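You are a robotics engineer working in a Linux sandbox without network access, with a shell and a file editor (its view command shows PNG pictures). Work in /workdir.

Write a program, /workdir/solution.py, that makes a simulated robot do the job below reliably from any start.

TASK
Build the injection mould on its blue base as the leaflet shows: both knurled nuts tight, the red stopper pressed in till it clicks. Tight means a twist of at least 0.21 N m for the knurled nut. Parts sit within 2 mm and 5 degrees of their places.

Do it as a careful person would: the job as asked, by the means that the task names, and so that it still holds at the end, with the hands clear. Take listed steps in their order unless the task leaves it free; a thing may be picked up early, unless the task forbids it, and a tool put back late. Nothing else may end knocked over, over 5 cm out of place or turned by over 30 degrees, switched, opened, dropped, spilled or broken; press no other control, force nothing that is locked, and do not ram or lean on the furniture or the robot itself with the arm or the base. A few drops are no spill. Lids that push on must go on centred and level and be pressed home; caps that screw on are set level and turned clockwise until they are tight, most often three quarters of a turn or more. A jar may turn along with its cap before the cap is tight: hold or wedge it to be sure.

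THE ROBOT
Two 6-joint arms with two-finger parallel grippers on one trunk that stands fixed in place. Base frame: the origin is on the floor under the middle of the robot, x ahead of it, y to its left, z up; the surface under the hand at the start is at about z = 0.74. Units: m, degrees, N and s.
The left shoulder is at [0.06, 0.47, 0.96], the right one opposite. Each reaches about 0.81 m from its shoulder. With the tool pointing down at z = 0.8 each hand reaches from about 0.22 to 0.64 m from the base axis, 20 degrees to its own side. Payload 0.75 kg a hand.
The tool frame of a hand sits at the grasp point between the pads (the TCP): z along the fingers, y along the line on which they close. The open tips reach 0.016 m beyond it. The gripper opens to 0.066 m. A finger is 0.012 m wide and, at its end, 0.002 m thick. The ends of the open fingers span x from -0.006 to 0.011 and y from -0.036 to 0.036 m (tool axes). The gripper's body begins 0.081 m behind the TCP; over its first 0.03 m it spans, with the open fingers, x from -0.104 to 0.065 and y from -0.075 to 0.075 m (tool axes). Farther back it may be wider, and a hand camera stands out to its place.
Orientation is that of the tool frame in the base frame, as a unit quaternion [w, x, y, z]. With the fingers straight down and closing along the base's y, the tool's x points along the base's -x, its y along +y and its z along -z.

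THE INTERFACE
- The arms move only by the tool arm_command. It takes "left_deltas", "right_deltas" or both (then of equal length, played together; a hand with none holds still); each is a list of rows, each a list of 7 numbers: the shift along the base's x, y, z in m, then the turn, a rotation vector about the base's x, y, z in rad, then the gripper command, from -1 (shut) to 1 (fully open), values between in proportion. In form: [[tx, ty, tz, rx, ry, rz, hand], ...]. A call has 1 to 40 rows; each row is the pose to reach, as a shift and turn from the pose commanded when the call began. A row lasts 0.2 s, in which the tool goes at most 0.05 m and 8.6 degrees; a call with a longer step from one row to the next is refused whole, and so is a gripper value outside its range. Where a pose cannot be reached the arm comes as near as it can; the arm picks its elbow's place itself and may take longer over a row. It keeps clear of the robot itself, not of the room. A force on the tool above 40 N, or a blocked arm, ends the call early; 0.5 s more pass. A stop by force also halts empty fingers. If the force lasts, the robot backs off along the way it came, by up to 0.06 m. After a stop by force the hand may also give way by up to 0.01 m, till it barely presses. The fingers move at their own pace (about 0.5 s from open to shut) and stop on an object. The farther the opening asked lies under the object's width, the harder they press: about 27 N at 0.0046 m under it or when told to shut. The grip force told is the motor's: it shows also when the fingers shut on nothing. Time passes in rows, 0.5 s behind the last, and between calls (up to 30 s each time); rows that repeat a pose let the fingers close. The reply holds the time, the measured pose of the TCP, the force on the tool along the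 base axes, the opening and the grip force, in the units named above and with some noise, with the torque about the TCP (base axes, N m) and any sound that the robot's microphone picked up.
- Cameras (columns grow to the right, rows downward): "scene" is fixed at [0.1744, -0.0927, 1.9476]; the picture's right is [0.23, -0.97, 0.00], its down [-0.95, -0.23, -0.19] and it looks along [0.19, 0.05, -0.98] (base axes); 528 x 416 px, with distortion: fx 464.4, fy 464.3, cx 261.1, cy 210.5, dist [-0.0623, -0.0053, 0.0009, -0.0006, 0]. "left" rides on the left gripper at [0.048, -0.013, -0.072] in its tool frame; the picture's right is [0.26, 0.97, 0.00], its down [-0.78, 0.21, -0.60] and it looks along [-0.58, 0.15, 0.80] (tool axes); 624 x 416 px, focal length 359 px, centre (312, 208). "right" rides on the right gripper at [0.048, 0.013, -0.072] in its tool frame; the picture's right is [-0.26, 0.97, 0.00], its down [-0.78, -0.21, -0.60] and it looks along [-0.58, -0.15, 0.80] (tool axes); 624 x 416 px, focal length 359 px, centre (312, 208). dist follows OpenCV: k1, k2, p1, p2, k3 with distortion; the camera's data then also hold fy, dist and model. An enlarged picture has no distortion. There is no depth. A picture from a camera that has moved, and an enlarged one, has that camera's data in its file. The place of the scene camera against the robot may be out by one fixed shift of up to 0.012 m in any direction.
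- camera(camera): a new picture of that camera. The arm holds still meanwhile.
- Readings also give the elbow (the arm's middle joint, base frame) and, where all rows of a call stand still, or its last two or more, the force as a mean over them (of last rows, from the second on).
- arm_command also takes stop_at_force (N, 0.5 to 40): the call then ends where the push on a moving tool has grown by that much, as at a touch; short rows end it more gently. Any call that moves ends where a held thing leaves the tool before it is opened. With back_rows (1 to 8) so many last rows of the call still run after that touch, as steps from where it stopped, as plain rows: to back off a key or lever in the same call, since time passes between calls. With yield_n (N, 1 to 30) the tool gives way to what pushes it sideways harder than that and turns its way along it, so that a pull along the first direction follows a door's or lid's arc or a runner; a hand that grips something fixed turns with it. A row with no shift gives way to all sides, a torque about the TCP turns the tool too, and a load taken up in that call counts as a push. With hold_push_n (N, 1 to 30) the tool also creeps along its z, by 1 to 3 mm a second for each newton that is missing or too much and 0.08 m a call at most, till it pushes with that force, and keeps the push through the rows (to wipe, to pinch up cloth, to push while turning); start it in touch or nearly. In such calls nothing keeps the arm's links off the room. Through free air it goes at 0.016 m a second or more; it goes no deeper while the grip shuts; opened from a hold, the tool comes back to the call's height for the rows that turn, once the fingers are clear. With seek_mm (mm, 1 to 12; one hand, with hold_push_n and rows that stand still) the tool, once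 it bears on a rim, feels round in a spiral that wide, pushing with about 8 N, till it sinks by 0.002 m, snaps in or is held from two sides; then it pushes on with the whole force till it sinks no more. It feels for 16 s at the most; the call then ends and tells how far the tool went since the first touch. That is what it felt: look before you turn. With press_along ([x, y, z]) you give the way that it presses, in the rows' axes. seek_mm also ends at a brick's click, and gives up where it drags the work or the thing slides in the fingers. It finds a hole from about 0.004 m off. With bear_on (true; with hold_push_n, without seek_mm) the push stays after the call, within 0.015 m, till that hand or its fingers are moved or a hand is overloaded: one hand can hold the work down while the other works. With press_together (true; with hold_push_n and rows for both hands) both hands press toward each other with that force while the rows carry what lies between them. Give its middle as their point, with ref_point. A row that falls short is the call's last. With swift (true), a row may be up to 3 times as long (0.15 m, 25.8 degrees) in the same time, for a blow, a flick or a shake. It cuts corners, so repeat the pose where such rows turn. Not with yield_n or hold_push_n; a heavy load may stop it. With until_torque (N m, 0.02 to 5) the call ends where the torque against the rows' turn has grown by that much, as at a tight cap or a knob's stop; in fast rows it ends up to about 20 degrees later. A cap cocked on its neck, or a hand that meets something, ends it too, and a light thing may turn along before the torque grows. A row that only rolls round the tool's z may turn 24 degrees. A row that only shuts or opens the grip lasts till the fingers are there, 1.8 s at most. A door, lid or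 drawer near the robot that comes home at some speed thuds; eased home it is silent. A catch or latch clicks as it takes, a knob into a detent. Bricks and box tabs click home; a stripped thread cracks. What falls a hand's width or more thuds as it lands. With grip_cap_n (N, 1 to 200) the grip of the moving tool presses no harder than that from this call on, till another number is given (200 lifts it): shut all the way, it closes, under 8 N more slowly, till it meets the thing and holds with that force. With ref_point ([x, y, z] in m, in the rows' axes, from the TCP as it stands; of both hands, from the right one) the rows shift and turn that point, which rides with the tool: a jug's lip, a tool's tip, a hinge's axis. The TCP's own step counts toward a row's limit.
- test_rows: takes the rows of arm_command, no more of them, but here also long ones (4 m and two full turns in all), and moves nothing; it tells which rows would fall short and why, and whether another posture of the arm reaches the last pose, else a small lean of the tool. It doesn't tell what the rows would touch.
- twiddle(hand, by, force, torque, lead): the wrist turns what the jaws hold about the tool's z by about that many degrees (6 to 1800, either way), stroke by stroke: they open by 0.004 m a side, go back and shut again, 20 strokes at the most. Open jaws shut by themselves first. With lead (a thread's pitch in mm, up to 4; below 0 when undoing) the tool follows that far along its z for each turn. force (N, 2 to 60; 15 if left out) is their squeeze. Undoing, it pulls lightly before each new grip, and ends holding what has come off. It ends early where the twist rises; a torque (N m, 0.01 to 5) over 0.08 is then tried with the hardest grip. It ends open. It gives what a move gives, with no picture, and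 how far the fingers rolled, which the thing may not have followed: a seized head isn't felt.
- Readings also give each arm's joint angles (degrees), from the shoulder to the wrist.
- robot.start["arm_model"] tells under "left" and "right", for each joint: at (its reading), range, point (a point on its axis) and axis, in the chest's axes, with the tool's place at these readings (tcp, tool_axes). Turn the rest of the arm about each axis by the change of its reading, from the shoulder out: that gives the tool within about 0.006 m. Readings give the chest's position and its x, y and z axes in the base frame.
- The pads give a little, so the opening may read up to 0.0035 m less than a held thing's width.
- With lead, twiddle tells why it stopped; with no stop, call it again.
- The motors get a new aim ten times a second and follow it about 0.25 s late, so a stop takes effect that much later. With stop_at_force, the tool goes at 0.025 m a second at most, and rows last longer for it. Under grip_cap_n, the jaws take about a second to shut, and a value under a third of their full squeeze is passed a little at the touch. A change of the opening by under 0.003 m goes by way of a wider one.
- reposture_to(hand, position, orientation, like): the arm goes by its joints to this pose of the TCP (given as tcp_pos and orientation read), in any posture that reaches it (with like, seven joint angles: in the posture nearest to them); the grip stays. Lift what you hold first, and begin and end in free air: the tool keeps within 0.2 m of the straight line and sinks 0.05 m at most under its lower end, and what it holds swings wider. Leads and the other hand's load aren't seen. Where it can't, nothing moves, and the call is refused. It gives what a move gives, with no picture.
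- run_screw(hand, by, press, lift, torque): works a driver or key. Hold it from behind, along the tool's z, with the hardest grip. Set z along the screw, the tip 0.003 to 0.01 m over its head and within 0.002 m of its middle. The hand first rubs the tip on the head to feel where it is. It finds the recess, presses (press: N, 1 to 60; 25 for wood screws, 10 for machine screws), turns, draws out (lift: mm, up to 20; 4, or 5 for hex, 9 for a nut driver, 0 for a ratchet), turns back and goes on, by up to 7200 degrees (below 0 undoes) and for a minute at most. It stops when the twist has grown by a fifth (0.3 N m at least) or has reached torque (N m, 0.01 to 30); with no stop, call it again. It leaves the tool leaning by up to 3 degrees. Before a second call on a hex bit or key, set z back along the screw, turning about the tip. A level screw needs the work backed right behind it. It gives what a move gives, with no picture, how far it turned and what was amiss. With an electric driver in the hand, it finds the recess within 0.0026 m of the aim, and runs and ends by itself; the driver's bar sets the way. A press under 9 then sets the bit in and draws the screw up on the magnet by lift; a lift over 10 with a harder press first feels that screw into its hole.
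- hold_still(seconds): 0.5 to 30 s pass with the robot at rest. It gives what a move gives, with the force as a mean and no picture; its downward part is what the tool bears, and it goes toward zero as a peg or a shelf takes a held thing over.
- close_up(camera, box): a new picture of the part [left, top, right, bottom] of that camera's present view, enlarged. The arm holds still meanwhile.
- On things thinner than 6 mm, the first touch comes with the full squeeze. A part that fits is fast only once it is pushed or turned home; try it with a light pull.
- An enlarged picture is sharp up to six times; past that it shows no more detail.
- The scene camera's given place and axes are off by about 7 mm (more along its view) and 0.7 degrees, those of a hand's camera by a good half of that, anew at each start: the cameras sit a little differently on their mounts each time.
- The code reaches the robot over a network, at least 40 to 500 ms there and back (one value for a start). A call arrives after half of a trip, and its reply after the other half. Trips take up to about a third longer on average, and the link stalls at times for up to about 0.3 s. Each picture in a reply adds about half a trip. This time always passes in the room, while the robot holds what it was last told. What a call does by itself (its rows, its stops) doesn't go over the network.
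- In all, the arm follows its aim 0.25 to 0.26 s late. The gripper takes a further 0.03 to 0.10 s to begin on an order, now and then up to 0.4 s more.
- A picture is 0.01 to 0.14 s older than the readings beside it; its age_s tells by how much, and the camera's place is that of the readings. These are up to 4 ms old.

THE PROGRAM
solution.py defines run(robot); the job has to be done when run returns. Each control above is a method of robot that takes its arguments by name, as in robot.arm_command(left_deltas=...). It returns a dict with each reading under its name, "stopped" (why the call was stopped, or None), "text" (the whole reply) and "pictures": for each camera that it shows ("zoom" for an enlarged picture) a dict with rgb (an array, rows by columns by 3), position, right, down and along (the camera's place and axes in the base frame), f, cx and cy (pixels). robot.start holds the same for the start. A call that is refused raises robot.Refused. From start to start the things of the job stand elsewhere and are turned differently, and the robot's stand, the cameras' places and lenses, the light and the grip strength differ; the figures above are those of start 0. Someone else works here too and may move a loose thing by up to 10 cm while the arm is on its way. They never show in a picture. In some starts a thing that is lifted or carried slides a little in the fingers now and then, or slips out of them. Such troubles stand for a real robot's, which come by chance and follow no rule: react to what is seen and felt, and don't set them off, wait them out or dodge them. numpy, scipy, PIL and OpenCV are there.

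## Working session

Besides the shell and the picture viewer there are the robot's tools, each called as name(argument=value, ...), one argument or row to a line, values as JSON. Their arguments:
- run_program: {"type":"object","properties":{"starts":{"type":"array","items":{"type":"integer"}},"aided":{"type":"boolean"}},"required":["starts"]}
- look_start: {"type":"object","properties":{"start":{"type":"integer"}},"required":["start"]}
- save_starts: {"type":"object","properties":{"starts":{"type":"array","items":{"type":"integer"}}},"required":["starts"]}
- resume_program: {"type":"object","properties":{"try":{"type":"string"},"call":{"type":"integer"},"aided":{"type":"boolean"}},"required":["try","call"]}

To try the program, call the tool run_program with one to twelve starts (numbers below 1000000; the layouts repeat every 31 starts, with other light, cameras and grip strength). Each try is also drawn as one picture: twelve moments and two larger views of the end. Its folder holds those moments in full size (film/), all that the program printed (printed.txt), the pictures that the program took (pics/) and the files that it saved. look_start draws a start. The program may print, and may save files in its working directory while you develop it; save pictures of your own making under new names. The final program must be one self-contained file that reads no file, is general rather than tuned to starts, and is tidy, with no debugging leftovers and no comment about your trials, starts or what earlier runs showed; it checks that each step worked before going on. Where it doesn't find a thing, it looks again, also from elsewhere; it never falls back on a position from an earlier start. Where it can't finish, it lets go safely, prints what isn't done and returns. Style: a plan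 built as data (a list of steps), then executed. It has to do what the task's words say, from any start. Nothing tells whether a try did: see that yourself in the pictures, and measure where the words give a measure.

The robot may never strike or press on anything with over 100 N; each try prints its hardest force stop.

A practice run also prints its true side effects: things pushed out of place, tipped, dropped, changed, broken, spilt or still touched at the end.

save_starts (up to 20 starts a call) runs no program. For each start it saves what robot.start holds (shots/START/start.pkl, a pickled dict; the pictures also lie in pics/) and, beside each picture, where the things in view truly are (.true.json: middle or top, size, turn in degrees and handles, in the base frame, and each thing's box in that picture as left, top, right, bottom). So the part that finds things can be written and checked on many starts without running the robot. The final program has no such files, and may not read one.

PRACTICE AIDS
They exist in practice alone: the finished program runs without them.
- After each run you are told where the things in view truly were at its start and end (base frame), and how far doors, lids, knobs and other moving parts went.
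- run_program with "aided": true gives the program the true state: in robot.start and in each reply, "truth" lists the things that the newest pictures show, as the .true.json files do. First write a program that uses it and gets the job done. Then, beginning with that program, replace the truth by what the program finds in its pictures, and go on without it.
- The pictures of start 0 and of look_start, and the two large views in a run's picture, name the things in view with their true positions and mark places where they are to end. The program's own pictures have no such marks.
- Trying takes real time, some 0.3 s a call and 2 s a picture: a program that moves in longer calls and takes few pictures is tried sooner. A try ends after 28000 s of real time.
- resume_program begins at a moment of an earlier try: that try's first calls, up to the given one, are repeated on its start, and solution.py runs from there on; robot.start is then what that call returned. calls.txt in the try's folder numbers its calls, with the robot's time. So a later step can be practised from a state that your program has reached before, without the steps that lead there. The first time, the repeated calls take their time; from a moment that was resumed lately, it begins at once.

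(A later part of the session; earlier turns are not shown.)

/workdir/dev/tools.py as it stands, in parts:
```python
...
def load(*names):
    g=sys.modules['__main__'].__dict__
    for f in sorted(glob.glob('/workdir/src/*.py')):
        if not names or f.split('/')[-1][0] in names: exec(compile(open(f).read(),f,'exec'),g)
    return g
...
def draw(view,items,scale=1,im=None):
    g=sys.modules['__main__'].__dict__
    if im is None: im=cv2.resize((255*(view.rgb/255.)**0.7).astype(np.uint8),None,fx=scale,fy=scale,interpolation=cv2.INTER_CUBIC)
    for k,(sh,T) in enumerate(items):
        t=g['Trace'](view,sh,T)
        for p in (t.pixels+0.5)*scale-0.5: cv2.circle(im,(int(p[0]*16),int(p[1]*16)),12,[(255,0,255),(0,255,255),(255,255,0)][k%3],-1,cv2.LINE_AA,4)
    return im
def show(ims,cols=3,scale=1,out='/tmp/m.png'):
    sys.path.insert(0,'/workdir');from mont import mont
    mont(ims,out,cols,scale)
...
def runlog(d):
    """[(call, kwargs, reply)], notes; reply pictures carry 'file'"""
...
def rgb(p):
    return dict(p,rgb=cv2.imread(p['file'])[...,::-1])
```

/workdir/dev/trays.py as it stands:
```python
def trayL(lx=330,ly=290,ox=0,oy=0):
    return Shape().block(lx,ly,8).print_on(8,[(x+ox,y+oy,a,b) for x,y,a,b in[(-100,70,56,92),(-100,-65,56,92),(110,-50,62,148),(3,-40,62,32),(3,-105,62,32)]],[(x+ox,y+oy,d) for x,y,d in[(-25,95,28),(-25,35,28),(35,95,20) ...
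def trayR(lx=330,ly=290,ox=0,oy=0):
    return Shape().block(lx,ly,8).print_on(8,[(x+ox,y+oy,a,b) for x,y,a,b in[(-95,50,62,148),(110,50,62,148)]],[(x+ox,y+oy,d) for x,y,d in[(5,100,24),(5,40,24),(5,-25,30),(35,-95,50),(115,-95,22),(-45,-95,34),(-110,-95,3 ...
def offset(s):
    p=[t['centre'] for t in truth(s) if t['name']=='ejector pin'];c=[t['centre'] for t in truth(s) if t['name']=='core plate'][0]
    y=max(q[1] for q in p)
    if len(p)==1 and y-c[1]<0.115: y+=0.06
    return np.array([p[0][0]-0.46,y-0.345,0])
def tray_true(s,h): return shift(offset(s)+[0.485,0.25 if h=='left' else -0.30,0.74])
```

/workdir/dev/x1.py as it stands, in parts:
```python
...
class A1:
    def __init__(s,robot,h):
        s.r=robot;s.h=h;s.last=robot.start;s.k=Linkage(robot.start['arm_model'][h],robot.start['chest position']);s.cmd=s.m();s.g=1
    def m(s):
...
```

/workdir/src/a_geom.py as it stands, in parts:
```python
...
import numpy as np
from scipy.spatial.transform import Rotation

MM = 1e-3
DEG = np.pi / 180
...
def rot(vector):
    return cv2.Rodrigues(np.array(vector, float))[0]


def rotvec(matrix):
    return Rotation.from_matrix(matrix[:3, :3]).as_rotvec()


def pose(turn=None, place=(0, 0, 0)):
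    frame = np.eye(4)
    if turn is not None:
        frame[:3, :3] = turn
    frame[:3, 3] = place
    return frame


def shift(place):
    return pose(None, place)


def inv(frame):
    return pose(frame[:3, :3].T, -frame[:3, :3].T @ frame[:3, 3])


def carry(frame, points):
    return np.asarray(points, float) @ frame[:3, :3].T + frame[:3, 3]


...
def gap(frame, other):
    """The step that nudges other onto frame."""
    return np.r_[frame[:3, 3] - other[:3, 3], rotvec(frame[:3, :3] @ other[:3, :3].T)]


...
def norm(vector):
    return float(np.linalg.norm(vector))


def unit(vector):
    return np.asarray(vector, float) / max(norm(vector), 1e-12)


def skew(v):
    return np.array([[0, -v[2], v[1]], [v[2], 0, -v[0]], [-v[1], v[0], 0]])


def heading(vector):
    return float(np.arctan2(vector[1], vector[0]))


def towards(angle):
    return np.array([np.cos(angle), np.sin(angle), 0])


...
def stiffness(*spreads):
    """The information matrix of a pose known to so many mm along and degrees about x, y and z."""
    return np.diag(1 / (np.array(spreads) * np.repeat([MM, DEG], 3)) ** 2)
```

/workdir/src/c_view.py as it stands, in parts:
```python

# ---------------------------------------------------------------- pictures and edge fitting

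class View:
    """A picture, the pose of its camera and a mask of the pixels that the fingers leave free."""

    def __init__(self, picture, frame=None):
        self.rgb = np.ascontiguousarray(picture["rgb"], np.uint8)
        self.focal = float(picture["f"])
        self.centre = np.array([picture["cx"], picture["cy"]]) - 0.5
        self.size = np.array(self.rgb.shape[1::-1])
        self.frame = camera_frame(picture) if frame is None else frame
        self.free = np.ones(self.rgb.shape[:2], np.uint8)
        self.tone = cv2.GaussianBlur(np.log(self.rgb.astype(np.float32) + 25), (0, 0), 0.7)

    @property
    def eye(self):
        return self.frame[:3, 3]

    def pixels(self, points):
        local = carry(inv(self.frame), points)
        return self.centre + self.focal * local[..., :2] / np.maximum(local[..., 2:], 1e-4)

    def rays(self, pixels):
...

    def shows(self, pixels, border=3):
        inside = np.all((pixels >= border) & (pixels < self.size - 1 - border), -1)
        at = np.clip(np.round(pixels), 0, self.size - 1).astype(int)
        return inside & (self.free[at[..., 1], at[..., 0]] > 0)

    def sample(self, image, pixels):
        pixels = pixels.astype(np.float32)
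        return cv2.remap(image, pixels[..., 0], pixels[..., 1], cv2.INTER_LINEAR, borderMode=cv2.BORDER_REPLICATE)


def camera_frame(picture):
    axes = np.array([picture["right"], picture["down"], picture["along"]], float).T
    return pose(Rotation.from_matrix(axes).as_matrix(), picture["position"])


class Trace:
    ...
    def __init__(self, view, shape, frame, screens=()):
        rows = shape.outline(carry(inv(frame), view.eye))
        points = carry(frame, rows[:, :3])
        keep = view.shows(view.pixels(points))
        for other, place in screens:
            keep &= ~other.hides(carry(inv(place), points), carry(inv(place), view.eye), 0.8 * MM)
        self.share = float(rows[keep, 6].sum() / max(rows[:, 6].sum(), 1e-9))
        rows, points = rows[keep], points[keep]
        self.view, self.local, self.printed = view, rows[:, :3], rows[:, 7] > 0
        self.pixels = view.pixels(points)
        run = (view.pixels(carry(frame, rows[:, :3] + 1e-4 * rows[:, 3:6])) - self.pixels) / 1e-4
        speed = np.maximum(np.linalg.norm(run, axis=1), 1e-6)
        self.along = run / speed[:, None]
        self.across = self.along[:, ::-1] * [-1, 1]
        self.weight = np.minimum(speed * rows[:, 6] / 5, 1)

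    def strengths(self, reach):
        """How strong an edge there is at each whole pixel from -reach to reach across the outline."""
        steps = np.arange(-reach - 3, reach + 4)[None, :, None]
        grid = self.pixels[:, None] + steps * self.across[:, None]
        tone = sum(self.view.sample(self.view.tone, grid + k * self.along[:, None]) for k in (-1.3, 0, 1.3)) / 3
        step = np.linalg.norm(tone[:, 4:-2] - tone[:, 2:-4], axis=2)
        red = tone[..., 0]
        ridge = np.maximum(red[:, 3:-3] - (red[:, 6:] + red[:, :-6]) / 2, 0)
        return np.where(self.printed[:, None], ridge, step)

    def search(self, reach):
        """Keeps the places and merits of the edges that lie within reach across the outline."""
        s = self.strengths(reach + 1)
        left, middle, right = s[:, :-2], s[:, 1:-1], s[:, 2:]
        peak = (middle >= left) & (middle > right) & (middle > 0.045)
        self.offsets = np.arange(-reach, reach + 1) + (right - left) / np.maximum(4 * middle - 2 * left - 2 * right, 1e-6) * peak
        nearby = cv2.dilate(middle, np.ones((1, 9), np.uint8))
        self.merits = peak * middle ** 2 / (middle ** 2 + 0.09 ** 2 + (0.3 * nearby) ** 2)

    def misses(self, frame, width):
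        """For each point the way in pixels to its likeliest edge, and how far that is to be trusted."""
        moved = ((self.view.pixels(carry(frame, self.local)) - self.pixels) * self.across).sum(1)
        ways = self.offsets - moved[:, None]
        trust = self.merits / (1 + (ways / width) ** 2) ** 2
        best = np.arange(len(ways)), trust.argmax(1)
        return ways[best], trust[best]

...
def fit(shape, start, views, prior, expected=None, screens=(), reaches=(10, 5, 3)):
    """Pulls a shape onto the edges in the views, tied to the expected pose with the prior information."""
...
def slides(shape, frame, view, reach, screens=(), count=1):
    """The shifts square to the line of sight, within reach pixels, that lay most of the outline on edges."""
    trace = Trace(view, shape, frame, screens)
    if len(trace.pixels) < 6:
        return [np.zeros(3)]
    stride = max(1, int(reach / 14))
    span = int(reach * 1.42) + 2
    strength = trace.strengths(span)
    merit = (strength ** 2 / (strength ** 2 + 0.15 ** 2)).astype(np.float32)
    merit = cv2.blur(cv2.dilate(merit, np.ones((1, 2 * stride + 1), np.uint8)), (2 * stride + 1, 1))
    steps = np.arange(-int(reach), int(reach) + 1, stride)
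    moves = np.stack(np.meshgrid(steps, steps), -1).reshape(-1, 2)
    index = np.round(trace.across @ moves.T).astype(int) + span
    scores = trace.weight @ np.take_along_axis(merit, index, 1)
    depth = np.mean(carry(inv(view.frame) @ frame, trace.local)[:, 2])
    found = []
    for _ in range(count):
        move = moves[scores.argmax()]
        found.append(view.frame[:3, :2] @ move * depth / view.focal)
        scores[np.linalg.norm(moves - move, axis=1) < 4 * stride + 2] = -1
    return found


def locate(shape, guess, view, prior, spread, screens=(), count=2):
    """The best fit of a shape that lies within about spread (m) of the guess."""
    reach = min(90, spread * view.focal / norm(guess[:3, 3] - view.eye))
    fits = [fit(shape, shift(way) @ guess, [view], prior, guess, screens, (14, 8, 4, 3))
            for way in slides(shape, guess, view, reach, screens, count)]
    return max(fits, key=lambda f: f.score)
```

```bash
cd /workdir
cat > src/b_shape.py <<'E'


# ---------------------------------------------------------------- shapes

class Shape:
    """Edges and solids of a thing in its own frame; the builders take millimetres."""

    def __init__(self):
        self.edges = np.zeros((0, 14))  # point, tangent, both face normals, length, is a printed line
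        self.hulls = []                 # corners, face planes
        self.rods = []                  # x, y, radius, bottom, top

    def _add(self, points, tangents, first, second, length, printed=0):
        columns = [np.broadcast_to(c, points.shape) for c in (points, tangents, first, second)]
        extra = np.tile([length * MM, printed], (len(points), 1))
        self.edges = np.vstack([self.edges, np.hstack([columns[0] * MM, *columns[1:], extra])])
        return self

    def line(self, a, b, first=Z, second=Z, printed=0):
        a, b = np.array(a, float), np.array(b, float)
        count = int(np.clip(norm(b - a) / (5 if printed else 2.5), 4, 40))
        along = (np.arange(count)[:, None] + 1) / (count + 1)
        return self._add(a + along * (b - a), unit(b - a), first, second, norm(b - a) / count, printed)

    def circle(self, x, y, radius, z, first=(0, 1), second=(0, 1), printed=0):
        """The faces that meet at the circle have normals (outward, upward)."""
        count = int(np.clip(radius * (2 if printed else 5), 16, 56))
        out = spokes(count)
        return self._add([x, y, z] + radius * out, np.cross(Z, out), first[0] * out + first[1] * Z,
                         second[0] * out + second[1] * Z, 2 * np.pi * radius / count, printed)

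    def hull(self, corners):
        corners = np.array(corners, float) * MM
        self.hulls.append((corners, np.unique(ConvexHull(corners).equations.round(7), axis=0)))
        return self

    def block(self, length, width, height, at=(0, 0, 0)):
        half = np.array([length, width, height]) / 2
        centre, axes = at + half * Z, np.eye(3)
        for k, i, j in ((0, 1, 2), (1, 2, 0), (2, 0, 1)):
            for a, b in itertools.product((-1, 1), repeat=2):
                middle = centre + half * (a * axes[i] + b * axes[j])
                self.line(middle - half * axes[k], middle + half * axes[k], a * axes[i], b * axes[j])
        return self.hull(centre + half * list(itertools.product((-1, 1), repeat=3)))

    def holes(self, places, diameter, top=None, bottom=None, chamfer=0):
        for (x, y), (z, way) in itertools.product(places, ((top, 1), (bottom, -1))):
            if z is not None:
                self.circle(x, y, diameter / 2, z - way * chamfer, (0, way), (0, way))
                if chamfer:
                    self.circle(x, y, diameter / 2 + chamfer, z, (0, way), (0, way))
        return self

    def rod(self, diameter, bottom, top, chamfers=(0, 0), places=((0, 0),)):
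        """An upright cylinder; an end whose chamfer is None shows no edge."""
        radius = diameter / 2
        for x, y in places:
            for z, way, chamfer in ((bottom, -1, chamfers[0]), (top, 1, chamfers[1])):
                if chamfer:
                    self.circle(x, y, radius, z - way * chamfer, (1, 0), (0.7, 0.7 * way))
                    self.circle(x, y, radius - chamfer, z, (0, way), (0.7, 0.7 * way))
                elif chamfer == 0:
                    self.circle(x, y, radius, z, (1, 0), (0, way))
            self.rods.append(np.array([x, y, radius, bottom + (chamfers[0] or 0), top - (chamfers[1] or 0)]) * MM)
        return self

    def print_on(self, at, frames, rings):
        for x, y, a, b in frames:
            for side in (-1, 1):
                self.line(np.add(at, (x - a / 2, y + side * b / 2, 0)), np.add(at, (x + a / 2, y + side * b / 2, 0)), printed=1)
                self.line(np.add(at, (x + side * a / 2, y - b / 2, 0)), np.add(at, (x + side * a / 2, y + b / 2, 0)), printed=1)
        for x, y, diameter in rings:
            self.circle(at[0] + x, at[1] + y, diameter / 2, at[2], printed=1)
        return self

    def join(self, other, at=(0, 0, 0)):
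        """Adds another shape, shifted by at (m)."""
        at = np.array(at, float)
        self.edges = np.vstack([self.edges, other.edges + np.r_[at, np.zeros(11)]])
        self.hulls += [(corners + at, np.c_[planes[:, :3], planes[:, 3] - planes[:, :3] @ at]) for corners, planes in other.hulls]
        self.rods += [rod + [at[0], at[1], 0, at[2], at[2]] for rod in other.rods]
        return self

    def solids(self):
        """The corner points of each solid."""
        return [corners for corners, _ in self.hulls] + [
            np.vstack([[x, y, z] + radius * spokes(16) for z in (bottom, top)]) for x, y, radius, bottom, top in self.rods]

    def hides(self, points, eye, grow=-0.25 * MM):
        """Which of the points the solids cover for an eye; all in this shape's frame."""
        ray = eye - points
        ray[np.abs(ray) < 1e-9] = 1e-9
        hidden = np.zeros(len(points), bool)
        for _, planes in self.hulls:
            rate = planes[:, :3] @ ray.T
            cross = (grow - planes[:, 3:] - planes[:, :3] @ points.T) / rate
            hidden |= np.where(rate < 0, cross, 0).max(0, initial=0) < np.where(rate > 0, cross, 1).min(0, initial=1)
        if self.rods:
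            x, y, radius, bottom, top = np.array(self.rods).T[:, :, None]
            x, y, flat = points[:, 0] - x, points[:, 1] - y, (ray[:, :2] ** 2).sum(1)
            middle = -(x * ray[:, 0] + y * ray[:, 1]) / flat
            square = middle ** 2 - (x ** 2 + y ** 2 - (radius + grow) ** 2) / flat
            half = np.sqrt(np.maximum(square, 0))
            a, b = (bottom - grow - points[:, 2]) / ray[:, 2], (top + grow - points[:, 2]) / ray[:, 2]
            enter = np.maximum(np.maximum(middle - half, np.minimum(a, b)), 0)
            hidden |= ((square > 0) & (enter < np.minimum(np.minimum(middle + half, np.maximum(a, b)), 1))).any(0)
        return hidden

    def outline(self, eye):
        """Rows of point, tangent, length and printed for the edges that face an eye in this frame."""
        e = self.edges
        sight = eye - e[:, :3]
        sight /= np.linalg.norm(sight, axis=1)[:, None]
        facing = np.maximum((sight * e[:, 6:9]).sum(1), (sight * e[:, 9:12]).sum(1)) > 0.05
        rows = [e[facing][:, [0, 1, 2, 3, 4, 5, 12, 13]]]
        for x, y, radius, bottom, top in self.rods:
            off = eye[:2] - [x, y]
            if norm(off) > 1.3 * radius:
                count = int(np.clip((top - bottom) / (1.5 * MM), 3, 24))
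                for side in (-1, 1):
                    way = heading(off) + side * np.arccos(radius / norm(off))
                    row = np.tile([x + radius * np.cos(way), y + radius * np.sin(way), 0, 0, 0, -side,
                                   (top - bottom) / count, 0], (count, 1))
                    row[:, 2] = bottom + (top - bottom) * (np.arange(count) + 0.5) / count
                    rows.append(row)
        return np.vstack(rows)


def spokes(count):
    angles = np.arange(count) * 2 * np.pi / count
    return np.c_[np.cos(angles), np.sin(angles), 0 * angles]


def pair(x, y=0):
    return sorted({(a * x, b * y) for a in (-1, 1) for b in (-1, 1)})
E
python3 - <<'E'
s=open('src/a_geom.py').read()
s=s.replace("from scipy.spatial.transform","from scipy.optimize import least_squares\nfrom scipy.spatial import ConvexHull\nfrom scipy.spatial.transform")
s=s.replace('''    return Rotation.from_matrix(matrix[:3, :3]).as_rotvec()
''','''    sine = np.array([matrix[2, 1] - matrix[1, 2], matrix[0, 2] - matrix[2, 0], matrix[1, 0] - matrix[0, 1]]) / 2
    angle = np.arctan2(norm(sine), (matrix[0, 0] + matrix[1, 1] + matrix[2, 2] - 1) / 2)
    return unit(sine) * angle if angle < 3 else Rotation.from_matrix(matrix[:3, :3]).as_rotvec()
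''')
open('src/a_geom.py','w').write(s)
s=open('src/c_view.py').read()
a=s.index("class View");b=s.index("    @property")
s=s[:a]+'''class View:
    """A picture, the pose of its camera, and the fingers that stand before the lens."""

    def __init__(self, picture, frame, fingers=Shape(), mount=np.eye(4)):
        self.rgb = np.ascontiguousarray(picture["rgb"], np.uint8)
        self.focal = float(picture["f"])
        self.centre = np.array([picture["cx"], picture["cy"]]) - 0.5
        self.size = np.array(self.rgb.shape[1::-1])
        self.frame, self.fingers, self.mount = frame, fingers, mount
        self.tone = cv2.GaussianBlur(np.log(self.rgb.astype(np.float32) + 25), (0, 0), 0.7)
        self.free = 1 - cv2.dilate(self.silhouette(fingers, frame @ inv(mount)), np.ones((9, 9), np.uint8))

'''+s[b:]
a=s.index("    def shows");b=s.index("    def sample")
s=s[:a]+'''    def holds(self, pixels, border=3):
        return np.all((pixels >= border) & (pixels < self.size - 1 - border), -1)

    def silhouette(self, shape, frame):
        mask = np.zeros(self.rgb.shape[:2], np.uint8)
        for corners in shape.solids():
            fill(mask, self.pixels(carry(frame, corners)), 1)
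        return mask

'''+s[b:]
s=s.replace('''def camera_frame''','''def fill(image, points, value):
    """Paints the convex hull of the points."""
    points = np.round(np.clip(points, -2e4, 2e4) * 8).astype(np.int32)
    return cv2.fillConvexPoly(image, cv2.convexHull(points), value, shift=3)


def camera_frame''')
a=s.index("        rows = shape.outline");b=s.index("        self.view, self.local")
s=s[:a]+'''        eye = carry(inv(frame), view.eye)
        rows = shape.outline(eye)
        rows = rows[view.holds(view.pixels(carry(frame, rows[:, :3])))]
        for other, place in ((view.fingers, view.frame @ inv(view.mount)), *screens):
            rows = rows[~other.hides(carry(inv(place) @ frame, rows[:, :3]), carry(inv(place), view.eye), 0.8 * MM)]
        rows = rows[~shape.hides(rows[:, :3], eye)]
        points = carry(frame, rows[:, :3])
'''+s[b:]
open('src/c_view.py','w').write(s)
E
cat > src/d_kin.py <<'E'


# ---------------------------------------------------------------- the arm's geometry

DOWN = np.diag([-1.0, 1.0, -1.0])

# Cross sections of a finger from its tip backward: z, least and greatest x, inner and outer y (mm, tool axes).
FINGER = np.array([(16, -2.6, 7.5, 0, 2.1), (-30, -22, 17.5, 4, 22), (-40, -27, 26, 5, 26), (-54, -29, 26, 6, 29)])


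def finger_section(row, width, side):
    z, back, front, inner, outer = row
    return np.array([(x, side * (width / 2 / MM + y), z) for x, y in ((back, inner), (front, inner), (front, outer), (back, outer))])


def finger_solids(width):
    shape = Shape()
    for side, k in itertools.product((-1, 1), (slice(0, 2), slice(1, 4))):
        shape.hull(np.vstack([finger_section(row, width, side) for row in FINGER[k]]))
    return shape


def finger_edges(width):
    shape = Shape()
    for side in (-1, 1):
        tip = np.array([2.5, side * width / 2 / MM, 16])
        near, far = tip + [4.93, side * 2.05, 0], tip - 4.93 * X
        shape.line(near, near + [10.65, side * 20.7, -50], X, -X).line(far, far + [-17.05, side * 4.65, -50], X, -X)
        shape.line(tip + 4.93 * X, far, X, -X)
    return shape


def hand_turn(yaw, lean=0.0):
    """Fingers down, the camera behind them as seen along yaw; a positive lean swings the tips forward."""
    return rot(Z * yaw) @ rot(-Y * lean) @ DOWN


class Linkage:
    """An arm with a waist, a shoulder, an elbow and a ball wrist, and how far it truly lies off its readings."""

    SPREADS = np.r_[[4 * DEG] * 6, [0.5 * DEG] * 3]  # joint offsets; give of shoulder, elbow and wrist per N m

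    def __init__(self, model, chest):
        points, axes, at = np.array(model["point"]) + chest, np.array(model["axis"]), np.array(model["at"]) * DEG
        self.side = np.sign(axes[0, 2])
        self.shoulder = points[1]
        self.upper, self.fore = norm(points[3] - points[1]), norm(points[5] - points[3])
        self.hand = norm(np.array(model["tcp"]) + chest - points[5])
        self.crook = np.arctan2((points[3] - points[1]) @ towards(self.side * at[0]), points[3, 2] - points[1, 2]) - at[1]
        self.limits = np.delete(np.array(model["range"]), 2, 0) * DEG
        self.errors = np.zeros(9)

    def chain(self, q):
        """The tool's pose, and a point on and the direction of each joint's axis."""
        waist = rot(Z * q[0])
        elbow = self.shoulder + self.upper * waist @ [np.sin(q[1] + self.crook), 0, np.cos(q[1] + self.crook)]
        fore = waist @ rot(Y * (q[1] + q[2])) @ rot(Z * q[3])
        wrist = elbow + self.fore * fore[:, 2]
        tool = fore @ rot(Y * q[4]) @ rot(Z * q[5])
        return (pose(tool, wrist + self.hand * tool[:, 2]),
                np.array([self.shoulder, self.shoulder, elbow, wrist, wrist, wrist]),
                np.array([Z, waist[:, 1], waist[:, 1], fore[:, 2], fore[:, 1], tool[:, 2]]))

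    def tool(self, q):
        return self.chain(q)[0]

    def jacobian(self, q, point=None):
        tool, points, axes = self.chain(q)
        return np.vstack([np.cross(axes, (tool[:3, 3] if point is None else point) - points).T, axes.T])

    def slack(self, tools):
        """How much farther the arm could stretch at these poses."""
        return self.upper + self.fore - np.linalg.norm(tools[..., :3, 3] - self.hand * tools[..., :3, 2] - self.shoulder, axis=-1)

    def angles(self, tools):
        """The joint angles, elbow up and wrist bent forward, for one pose or an array of them."""
        x, y, z = np.moveaxis(tools[..., :3, 3] - self.hand * tools[..., :3, 2] - self.shoulder, -1, 0)
        bend = np.arccos(np.clip((x * x + y * y + z * z - self.upper ** 2 - self.fore ** 2) / (2 * self.upper * self.fore), -1, 1))
        lift = np.arctan2(np.hypot(x, y), z) - np.arctan2(self.fore * np.sin(bend), self.upper + self.fore * np.cos(bend))
        waist = np.arctan2(y, x)
        c, s, cp, sp = (f(a)[..., None] for a in (waist, lift + bend) for f in (np.cos, np.sin))
        out, left, up = c * tools[..., 0, :3] + s * tools[..., 1, :3], c * tools[..., 1, :3] - s * tools[..., 0, :3], tools[..., 2, :3]
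        under, ahead = cp * out - sp * up, sp * out + cp * up
        return np.stack([waist, lift - self.crook, bend + self.crook, np.arctan2(left[..., 2], under[..., 2]),
                         np.arccos(np.clip(ahead[..., 2], -1, 1)), np.arctan2(ahead[..., 1], -ahead[..., 0])], -1)

    def torques(self, q, load=0.0):
        """What the weight of the links and of a load (kg) puts on each joint."""
        tool, points, axes = self.chain(q)
        masses = ((0.8, (points[1] + points[2]) / 2, 2), (0.75, (points[2] + points[3]) / 2, 3),
                  (0.8, carry(tool, [-0.02, 0, -0.115]), 6), (load, tool[:3, 3], 6))
        levers = np.c_[axes[:, 1], -axes[:, 0]]
        return 9.8 * sum(mass * ((centre - points)[:, :2] * levers).sum(1) * (np.arange(6) < joints) for mass, centre, joints in masses)

    def bent(self, q, load=0.0):
        """How far each joint truly is from its reading."""
        return self.errors[:6] + self.errors[[6, 6, 7, 8, 8, 8]] * self.torques(q, load)

    def read(self, reply, hand):
        """The joint angles that agree best with both the joint and the pose readings."""
        q = np.delete(reply[hand + "_joint angles"], 2) * DEG * [self.side, 1, 1, self.side, 1, self.side]
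        tool = pose(Rotation.from_quat(np.roll(reply[hand + "_orientation"], -1)).as_matrix(), reply[hand + "_tcp_pos"])
        weighted = self.jacobian(q).T @ stiffness(0.08, 0.08, 0.08, 0.05, 0.05, 0.05)
        return q + np.linalg.solve(weighted @ self.jacobian(q) + np.eye(6) / (0.03 * DEG) ** 2, weighted @ gap(tool, self.tool(q)))
E
cat > src/e_bench.py <<'E'


# ---------------------------------------------------------------- the bench

TABLE = 0.74
TRAY = np.array([329, 289.3, 8])
TRAY_CENTRES = ((0, 275, 0), (0, -275, 0))


def tray_shapes():
    """Both trays with their print, in a frame on the table midway between them."""
    shape = Shape().block(*TRAY, TRAY_CENTRES[0]).block(*TRAY, TRAY_CENTRES[1])
    shape.print_on((0.7, 275, 8),
                   [(-100, 70, 56, 92), (-100, -65, 56, 92), (110, -50, 62, 148), (3, -40, 62, 32), (3, -105, 62, 32)],
                   [(-25, 95, 28), (-25, 35, 28), (35, 95, 20), (35, 35, 20), (85, 100, 28), (138, 100, 28)])
    return shape.print_on((0.7, -275, 8), [(-95, 50, 62, 148), (110, 50, 62, 148)],
                          [(5, 100, 24), (5, 40, 24), (5, -25, 30), (35, -95, 50), (115, -95, 22), (-45, -95, 34), (-110, -95, 34)])


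TRAYS = tray_shapes()


def off_trays(points):
    """How far points in the bench's frame lie outside the trays' outlines; below zero on a tray."""
    beyond = np.abs(np.stack([points[..., 0], np.abs(points[..., 1]) - TRAY_CENTRES[0][1] * MM], -1)) - TRAY[:2] / 2 * MM
    return np.linalg.norm(np.maximum(beyond, 0), axis=-1) + np.minimum(beyond.max(-1), 0)
E
cat > /tmp/a.py <<'E'
import sys;sys.path.insert(0,'dev')
from tools import *
load()
ims=[]
for s in range(12):
    log,_=runlog(f'010_start{s}');st=log[0][2]
    for h in('left','right'):
        k=Linkage(st['arm_model'][h],st['chest position'])
        shots=[(rgb(r['pictures'][h]),k.read(log[i-1][2],h)) for i,(n,kw,r) in enumerate(log) if n=='camera' and kw['camera']==h]
        m0=inv(k.tool(shots[0][1]))@camera_frame(shots[0][0])
        V=[View(p,m0) for p,q in shots];P=stiffness(5,5,5,.4,.4,.4);fe=finger_edges(.0661)
        f=max((locate(fe,np.eye(4),v,P,0.012,count=4) for v in V[:3]),key=lambda f:f.score)
        f=fit(fe,f.frame,V,P,np.eye(4));m=inv(f.frame)@m0
        print(s,h,round(f.score,2),gap(m,m0)/np.repeat([MM,DEG],3))
        v=View(shots[1][0],np.eye(4),finger_solids(.0661),m)
        t=cv2.GaussianBlur(v.tone,(0,0),2);g=(t[...,1]-t[...,0]>0.18)&(t[...,1]-t[...,2]>0.04)
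        im=draw(v,[]);im[g]=im[g]//2+[[0,100,0]];im[v.free==0]=im[v.free==0]//2+[[90,0,0]]
        if s%2==0: ims.append(im)
show(ims,4,.7)
E
python3 /tmp/a.py
```

```text
0 left 0.9 [-0.685 -3.363 -0.888 -0.135 -0.3   -0.306]
0 right 0.88 [-4.007 -1.795  1.604  0.195 -0.151  0.171]
1 left 0.89 [-4.476  1.43   4.034  0.568 -0.313 -0.156]
1 right 0.76 [ 2.335 -8.614 -0.804 -0.585 -0.518 -1.48 ]
2 left 0.59 [-7.383 -4.048  4.326 -0.049 -0.59  -0.856]
2 right 0.88 [ 2.241 -4.68   6.918 -0.029 -0.088 -0.116]
3 left 0.89 [-0.965  4.024 -0.833  0.269 -0.319 -0.434]
3 right 0.87 [-0.151  0.737  3.931  0.227  0.003 -0.321]
4 left 0.9 [-0.507  1.669 -1.641 -0.157 -0.332 -0.057]
4 right 0.89 [ 6.299  3.342 -5.82   0.04  -0.158 -0.152]
5 left 0.89 [-3.678  1.934  2.94  -0.206 -0.396  0.047]
5 right 0.85 [-1.244  0.406  2.06  -0.186 -0.461  0.012]
6 left 0.9 [-1.476  1.523  1.176 -0.018 -0.038 -0.051]
6 right 0.84 [-0.156  3.408 -0.442  0.045 -0.531  0.143]
7 left 0.89 [ 3.359 -2.203 -2.856  0.064  0.101  0.155]
7 right 0.88 [-4.913  2.166  8.839 -0.112 -0.236  0.059]
8 left 0.9 [-3.871  1.314  2.788  0.427 -0.647 -0.389]
8 right 0.88 [ 1.557  5.942 -6.815 -0.115 -0.226  0.019]
9 left 0.62 [-3.499  3.353  3.498 -0.144 -0.023  0.207]
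9 right 0.86 [ 1.544 -0.085 -0.475 -0.318 -0.808 -0.373]
10 left 0.88 [ 3.618  1.796 -4.486 -0.012  0.311  0.224]
10 right 0.88 [-2.383  1.024 -5.514 -0.199 -0.144 -0.313]
11 left 0.88 [ 2.687 -2.109 -7.102 -0.228  0.22  -0.09 ]
11 right 0.88 [-7.739 -1.933  3.628  0.063 -0.617 -0.182]
```

View /tmp/m.png

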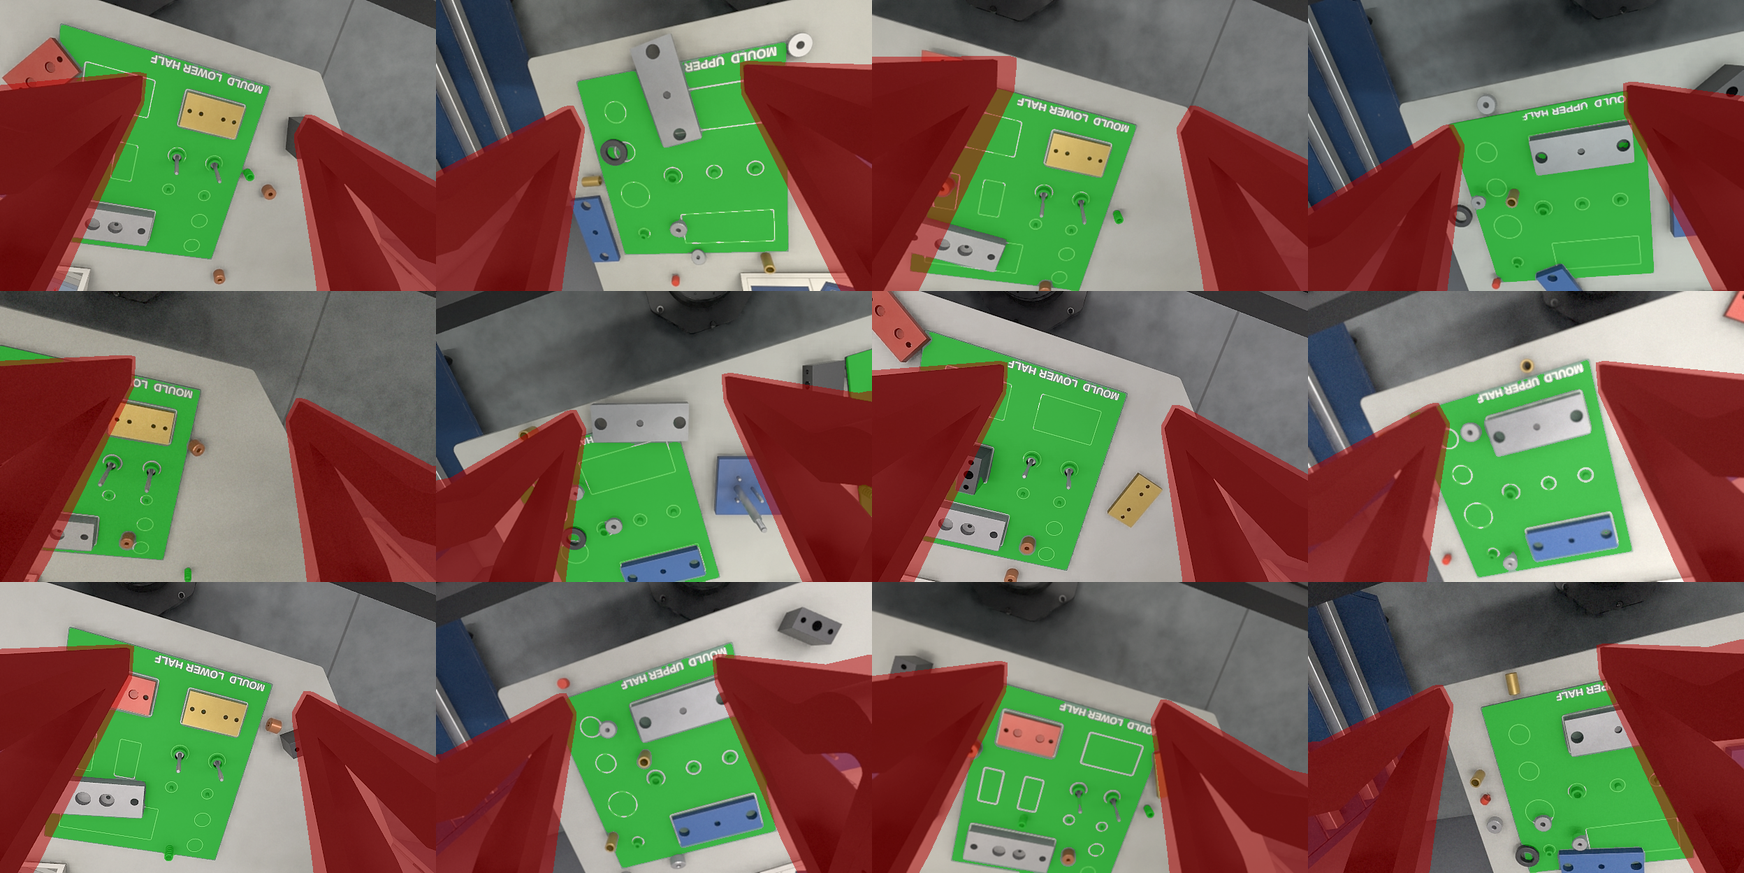

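```bash
cd /workdir && python3 - <<'E'
s=open('src/c_view.py').read()
s=s.replace("self.tone = cv2.GaussianBlur(np.log(self.rgb.astype(np.float32) + 25), (0, 0), 0.7)","self.tone = cv2.GaussianBlur(self.rgb.astype(np.float32) + 25, (0, 0), 0.7)")
a=s.index("    def strengths");b=s.index("    def misses")
s=s[:a]+'''    def strengths(self, reach):
        """The edge at each whole pixel from -reach to reach across the outline: as it is, and against the brightness."""
        steps = np.arange(-reach - 3, reach + 4)[None, :, None]
        grid = self.pixels[:, None] + steps * self.across[:, None]
        tone = sum(self.view.sample(self.view.tone, grid + k * self.along[:, None]) for k in (-1.3, 0, 1.3)) / 3
        step, red = tone[:, 4:-2] - tone[:, 2:-4], tone[..., 0]
        ridge = np.maximum(red[:, 3:-3] - (red[:, 6:] + red[:, :-6]) / 2, 0)
        plain = np.where(self.printed[:, None], ridge, np.sqrt(np.einsum("ijk,ijk->ij", step, step)))
        return plain, plain * 3 / (tone[:, 3:-3] @ np.ones(3, np.float32))

    def search(self, reach):
        """Keeps the places and merits of the edges that lie within reach across the outline."""
        plain, relative = self.strengths(reach + 1)
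        left, middle, right, relative = plain[:, :-2], plain[:, 1:-1], plain[:, 2:], relative[:, 1:-1]
        peak = (middle >= left) & (middle > right) & (relative > 0.045)
        self.offsets = np.arange(-reach, reach + 1) + (right - left) / np.maximum(4 * middle - 2 * left - 2 * right, 1e-6) * peak
        nearby = cv2.dilate(relative, np.ones((1, 9), np.uint8))
        self.merits = peak * relative ** 2 / (relative ** 2 + 0.09 ** 2 + (0.3 * nearby) ** 2)

'''+s[b:]
s=s.replace("strength = trace.strengths(span)","strength = trace.strengths(span)[1]")
open('src/c_view.py','w').write(s)
E
cat > src/f_calib.py <<'E'


# ---------------------------------------------------------------- calibration

Shot = namedtuple("Shot", "picture q width")


class Sight:
    """Where an arm's tool and camera truly are at given joint readings."""

    def __init__(self, start, hand):
        self.linkage = Linkage(start["arm_model"][hand], start["chest position"])
        self.mount = inv(self.linkage.tool(self.linkage.read(start, hand))) @ camera_frame(start["pictures"][hand])

    def tool(self, q, load=0.0):
        return self.linkage.tool(q + self.linkage.bent(q, load))

    def readings_for(self, tool, load=0.0):
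        true = self.linkage.angles(tool)
        return true - self.linkage.bent(true - self.linkage.errors[:6], load)

    def view(self, shot, load=0.0):
        return View(shot.picture, self.tool(shot.q, load) @ self.mount, finger_solids(shot.width), self.mount)

    def find_fingers(self, shots):
        """Places the camera on the hand by the outline of the open fingers."""
        edges, prior = finger_edges(shots[0].width), stiffness(6, 6, 6, 0.35, 0.35, 0.35)
        brightest = np.max([shot.picture["rgb"] for shot in shots], 0)
        backdrop = View(dict(shots[0].picture, rgb=np.clip(brightest, 70, 130)), self.mount)
        guesses = [shift(depth * MM * self.mount[:3, 2]) for depth in range(-16, 17, 4)]
        rough = max((locate(edges, guess, backdrop, prior, 0.015) for guess in guesses), key=lambda f: f.score)
        found = fit(edges, rough.frame, [View(shot.picture, self.mount) for shot in shots], prior, np.eye(4), reaches=(5, 3, 3))
        self.mount = inv(found.frame) @ self.mount
        return found.score > 0.6


def tray_and_table_rays(view, count=120):
    """Rays in the camera's frame through some pixels of tray green, and through some of plain light grey."""
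    tone = np.log(cv2.blur(view.tone, (7, 7)))
    green = tone[..., 1] - (tone[..., 0] + tone[..., 2]) / 2
    tray = (tone[..., 1] - tone[..., 0] > 0.18) & (tone[..., 1] - tone[..., 2] > 0.04)
    plain = (np.abs(green) < 0.07) & (tone[..., 1] > np.log(115)) & (cv2.morphologyEx(tone[..., 1], cv2.MORPH_GRADIENT, np.ones((25, 25))) < 0.1)
    found = [np.argwhere(mask & (view.free > 0))[:, ::-1] for mask in (tray, plain)]
    return [view.rays(pixels[::max(199, len(pixels) // count)]) @ view.frame[:3, :3] for pixels in found]


def calibrate(sights, shots):
    """Finds the bench, and the errors of both arms, from their pictures of the trays. Gives None if it cannot."""
    if not all([sight.find_fingers(own) for sight, own in zip(sights, shots)]):
        return None
    taken = [(sight, shot) for sight, own in zip(sights, shots) for shot in own]
    mounts = [sight.mount for sight in sights]
    spreads = np.r_[1, 1, 5 * DEG, np.tile(np.r_[Linkage.SPREADS, [0.4 * MM] * 3, [0.2 * DEG] * 3], 2)]

    def cameras(values):
        """Takes the values on, and gives each picture's camera in the bench's frame."""
        values = values * spreads
        for sight, mount, own in zip(sights, mounts, values[3:].reshape(2, -1)):
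            sight.linkage.errors, sight.mount = own[:9], pose(rot(own[12:]), own[9:12]) @ mount
        return [inv(bench(values)) @ sight.tool(shot.q) @ sight.mount for sight, shot in taken]

    def bench(values):
        return pose(rot(Z * values[2]), (values[0], values[1], TABLE))

    def colour_misfit(values):
        misfit = [values]
        for camera, rays in zip(cameras(values), samples):
            for way, own in zip((1, -1), rays):
                own = own @ camera[:3, :3].T
                off = way * off_trays(camera[:3, 3] + own * (TRAY[2] * MM - camera[2, 3]) / np.minimum(own[:, 2:], -0.1))
                misfit.append(np.sqrt(np.log1p((np.maximum(off, 0) / scale) ** 2)))
        return np.concatenate(misfit)

    def edge_misfit(values):
        misfit = [values]
        for camera, (seen, weights) in zip(cameras(values), seen_from):
            off = weights @ gap(inv(camera) @ seen, np.eye(4))
            misfit.append(off / (1 + off @ off / 30) ** 0.4)
        return np.concatenate(misfit)

    samples = [tray_and_table_rays(sight.view(shot)) for sight, shot in taken]
    values = np.r_[0.5, np.zeros(len(spreads) - 1)]
    for scale in (0.05, 0.012, 0.004):
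        values = least_squares(colour_misfit, values, max_nfev=12, x_scale=np.r_[0.03, 0.03, np.ones(len(values) - 2)]).x
    for reaches in ((16, 10, 6, 4, 3), (6, 4, 3)):
        seen_from = [camera_by_trays(sight.view(shot), camera, reaches) for (sight, shot), camera in zip(taken, cameras(values))]
        values = least_squares(edge_misfit, values, max_nfev=15).x
    misfit = np.linalg.norm(edge_misfit(values)[len(values):].reshape(2, -1, 6), axis=2)
    note("calibration", (values * spreads)[:3] / [MM, MM, DEG], *[s.linkage.errors / DEG for s in sights], misfit.ravel())
    return bench(values * spreads) if np.all(((misfit > 0) & (misfit < 4)).sum(1) >= 5) else None


def camera_by_trays(view, camera, reaches):
    """The camera's pose in the bench's frame as the trays show it, and weights for a misfit in its own axes."""
    view.frame = camera
    found = fit(TRAYS, np.eye(4), [view], stiffness(8, 8, 8, 2, 2, 2), reaches=reaches)
    if found.score < 0.45 or found.support < 30:
        return camera, np.zeros((6, 6))
    seen = inv(found.frame) @ camera
    turn = seen[:3, :3]
    change = np.block([[turn, skew(seen[:3, 3]) @ turn], [np.zeros((3, 3)), turn]])
    spread = np.linalg.inv(change.T @ found.information @ change + 1e-3 * np.eye(6)) + np.linalg.inv(stiffness(0.4, 0.4, 0.4, 0.08, 0.08, 0.08))
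    return seen, np.linalg.cholesky(np.linalg.inv(spread)).T
E
cat >> dev/tools.py <<'E'
def note(*a,**kw): print(*[np.round(x,2) if isinstance(x,(np.ndarray,float)) else x for x in a])
def survey(d,n=None):
    g=sys.modules['__main__'].__dict__
    log,_=runlog(d);S=[g['Sight'](log[0][2],h) for h in('left','right')]
    return S,[[g['Shot'](rgb(r['pictures'][h]),s.linkage.read(log[i-1][2],h),log[i-1][2][h+'_grip_width']) for i,(c,kw,r) in enumerate(log) if c=='camera' and kw['camera']==h][:n] for s,h in zip(S,('left','right'))],log
E
cat > /tmp/a.py <<'E'
import sys;sys.path.insert(0,'dev')
from tools import *
load();exec(open('dev/trays.py').read())
out={}
for s in range(12):
    S,shots,log=survey(f'010_start{s}');t=time.time()
    b=calibrate(S,shots);print(s,'err',(b[:3,3]-offset(s)-[.485,-.025,.74])/MM,time.time()-t)
    out[s]=(b,[(x.linkage.errors,x.mount) for x in S])
pickle.dump(out,open('/tmp/cal2.pkl','wb'))
E
export OMP_NUM_THREADS=1; python3 /tmp/a.py
```

```text
calibration [480.61 -24.74   0.23] [-0.87  0.16 -0.27  3.07  0.24 -2.96  0.03 -0.01 -0.36] [ 2.48  0.13 -0.3  -6.1   0.36 -1.08  0.04  0.02 -0.38] [2.31 1.63 3.18 2.53 1.43 2.22 1.7  2.95 2.63 2.65 5.44 3.45 2.41 4.04 1.53 3.36]
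0 err [0.607 2.255 0.   ] 8.091691732406616
calibration [483.24 -19.22   0.85] [ 0.1   0.12  0.28  1.78  2.   -1.42 -0.01 -0.05 -0.06] [ 2.55  0.75 -0.6  -4.73 -0.43 -0.76  0.   -0.13 -0.32] [2.89 1.59 2.73 0.72 2.27 2.13 2.97 2.5  1.43 1.73 2.01 2.26 2.7  2.69 1.43 2.15]
1 err [-1.76   5.783  0.   ] 6.570310115814209
calibration [537.83 -22.65   0.41] [-0.4  -0.13  0.02  1.85 -0.29 -2.95  0.04 -0.01 -0.19] [ 1.73 -0.11  0.3  -3.85 -1.05 -0.79  0.1  -0.3  -0.55] [3.69 1.17 2.23 4.27 1.81 2.45 1.37 1.98 2.57 2.14 3.35 2.45 2.34 3.71 1.25 3.  ]
2 err [2.829 2.345 0.   ] 7.362223148345947
calibration [491.82 -24.58   0.28] [ 0.98  0.48 -1.08 -2.13 -1.24 -0.7  -0.07  0.28  0.31] [ 0.32  0.51 -1.62 -0.62 -1.98  0.09 -0.    0.28  0.17] [2.44 0.78 2.62 1.86 1.29 1.63 3.17 2.93 1.34 2.71 3.02 1.98 2.6  3.77 2.63 1.31]
3 err [6.82  0.415 0.   ] 7.906761407852173
calibration [ 541.24 -120.02    0.1 ] [-1.31 -0.28 -1.03  4.53 -1.86 -0.61  0.05  0.35 -0.32] [-1.41  0.82 -1.03  4.63 -1.46  0.92 -0.07  0.1   0.05] [0.   2.45 2.87 2.76 1.65 0.   2.41 1.62 2.26 1.25 3.2  2.05 2.2  3.59 1.01 1.82]
4 err [6.239 4.976 0.   ] 7.2056427001953125
calibration [484.48 -73.12   0.47] [ 0.77  0.65 -0.91 -1.01  1.99  1.46 -0.04  0.11  0.15] [ 0.86  0.74 -0.58 -1.67 -0.01 -0.46 -0.03 -0.06  0.27] [1.59 1.24 1.01 1.69 1.42 1.19 2.52 3.21 2.49 3.13 1.56 1.26 2.27 3.53 2.2  2.36]
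5 err [-0.523  1.882  0.   ] 7.561167240142822
calibration [483.05 -76.17  -0.13] [ 0.84  0.03 -0.39 -2.58 -0.44 -1.65 -0.03  0.21  0.21] [-0.71  0.2  -0.44  1.43  0.68  2.27 -0.02  0.12  0.2 ] [1.13 1.35 1.31 2.35 2.2  1.76 3.04 2.41 3.08 3.29 1.75 0.9  2.45 3.48 4.29 1.34]
6 err [-1.949 -1.167  0.   ] 7.5770909786224365
calibration [ 485.49 -121.27    0.6 ] [-0.37  0.04 -0.22  2.15  1.03  0.17  0.02  0.07 -0.24] [ 2.34  0.33 -0.29 -4.6  -1.32 -0.1   0.01 -0.02 -0.23] [1.82 3.58 2.34 2.58 1.39 1.65 0.81 2.99 3.13 3.45 1.69 2.32 2.63 2.08 2.51 2.67]
7 err [0.489 3.733 0.   ] 8.081790924072266
calibration [485.83 -17.73   0.84] [ 0.86  0.28  0.08  0.26  1.54 -1.35 -0.05  0.01  0.03] [-0.52  0.65 -0.13  3.47 -1.49  2.05 -0.07 -0.11  0.32] [2.26 1.41 2.02 2.34 2.05 1.64 3.14 2.9  2.96 2.52 1.54 1.9  2.27 2.98 3.28 2.62]
8 err [0.828 7.274 0.   ] 7.144426107406616
calibration [535.55 -28.6   -0.42] [ 0.06  0.91 -0.84 -1.03 -0.17 -0.19 -0.07  0.02  0.29] [-1.05  0.88 -0.61  1.24  1.9   0.66 -0.09 -0.04  0.31] [1.   2.25 3.4  1.62 2.54 2.97 1.46 1.75 1.83 2.16 2.07 2.06 2.05 2.79 2.35 1.49]
9 err [ 0.546 -3.598  0.   ] 7.052382230758667
calibration [535.98  21.26  -0.35] [ 0.03  1.05 -1.11 -0.87  0.01 -2.33 -0.08  0.01 -0.02] [ 0.26  0.25 -0.66 -1.91  0.93  0.68  0.    0.1  -0.24] [1.8  2.   3.   1.37 2.32 2.4  2.87 2.31 2.3  2.09 1.94 2.63 1.91 1.67 1.57 2.14]
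10 err [ 0.983 -3.739  0.   ] 6.58025050163269
calibration [477.83 -21.97   0.27] [-1.38  0.33 -0.39  4.49  2.5  -0.26 -0.    0.04 -0.02] [ 0.05  0.69 -0.29  0.39  2.1   0.62 -0.03 -0.14 -0.19] [1.49 2.12 3.24 2.38 2.72 1.46 2.09 2.84 1.54 1.64 1.78 2.15 1.48 2.83 2.79 2.8 ]
11 err [-7.167  3.032  0.   ] 6.9553611278533936
```

```bash
cd /workdir && cat >> dev/tools.py <<'E'
def calibrated(s,run='010'):
    """bench, sights, views (frames refined on the trays), log; cached"""
    g=sys.modules['__main__'].__dict__
    S,shots,log=survey(f'{run}_start{s}');f=f'/workdir/runs/{run}_start{s}/cal.pkl'
    if not os.path.exists(f):
        b=g['calibrate'](S,shots);fr=[b@g['camera_by_trays'](v,g['inv'](b)@v.frame,(4,3))[0] for x,own in zip(S,shots) for v in map(x.view,own)]
        pickle.dump((b,[(x.linkage.errors,x.mount) for x in S],fr),open(f,'wb'))
    b,c,fr=pickle.load(open(f,'rb'))
    for x,(e,m) in zip(S,c): x.linkage.errors,x.mount=e,m
    V=[x.view(sh) for x,own in zip(S,shots) for sh in own]
    for v,F in zip(V,fr): v.frame=F
    return b,S,V,log
os.environ['OMP_NUM_THREADS']='1'
E
cat > /tmp/a.py <<'E'
import sys;sys.path.insert(0,'dev')
from tools import *
import warnings;warnings.simplefilter('ignore')
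load();ims=[]
for s in (0,4,7,10):
    b,S,V,log=calibrated(s)
    y,x=np.meshgrid(np.arange(720,-540,-1.),np.arange(440,-260,-1.));P=carry(b,np.stack([x,y,0*x],-1)*MM);L=[]
    for v in V:
        px=v.pixels(P);im=v.sample(v.rgb,px).astype(np.float16);im[~(v.holds(px)&(v.sample(v.free,px)>0))]=np.nan;L.append(im)
    im=np.nan_to_num(np.nanmedian(np.array(L,np.float32),0)).astype(np.uint8).copy()
    for a in range(-500,721,100): cv2.line(im,(720-a,0),(720-a,700),(255,255,0),1);cv2.putText(im,str(a),(720-a,14),0,.55,(0,255,255))
    for a in range(-200,441,100): cv2.line(im,(0,440-a),(1300,440-a),(255,255,0),1);cv2.putText(im,str(a),(0,440-a),0,.55,(0,255,255))
    ims.append(im)
show(ims,2,.8)
E
python3 /tmp/a.py >/dev/null
```

```text
(no output)
```

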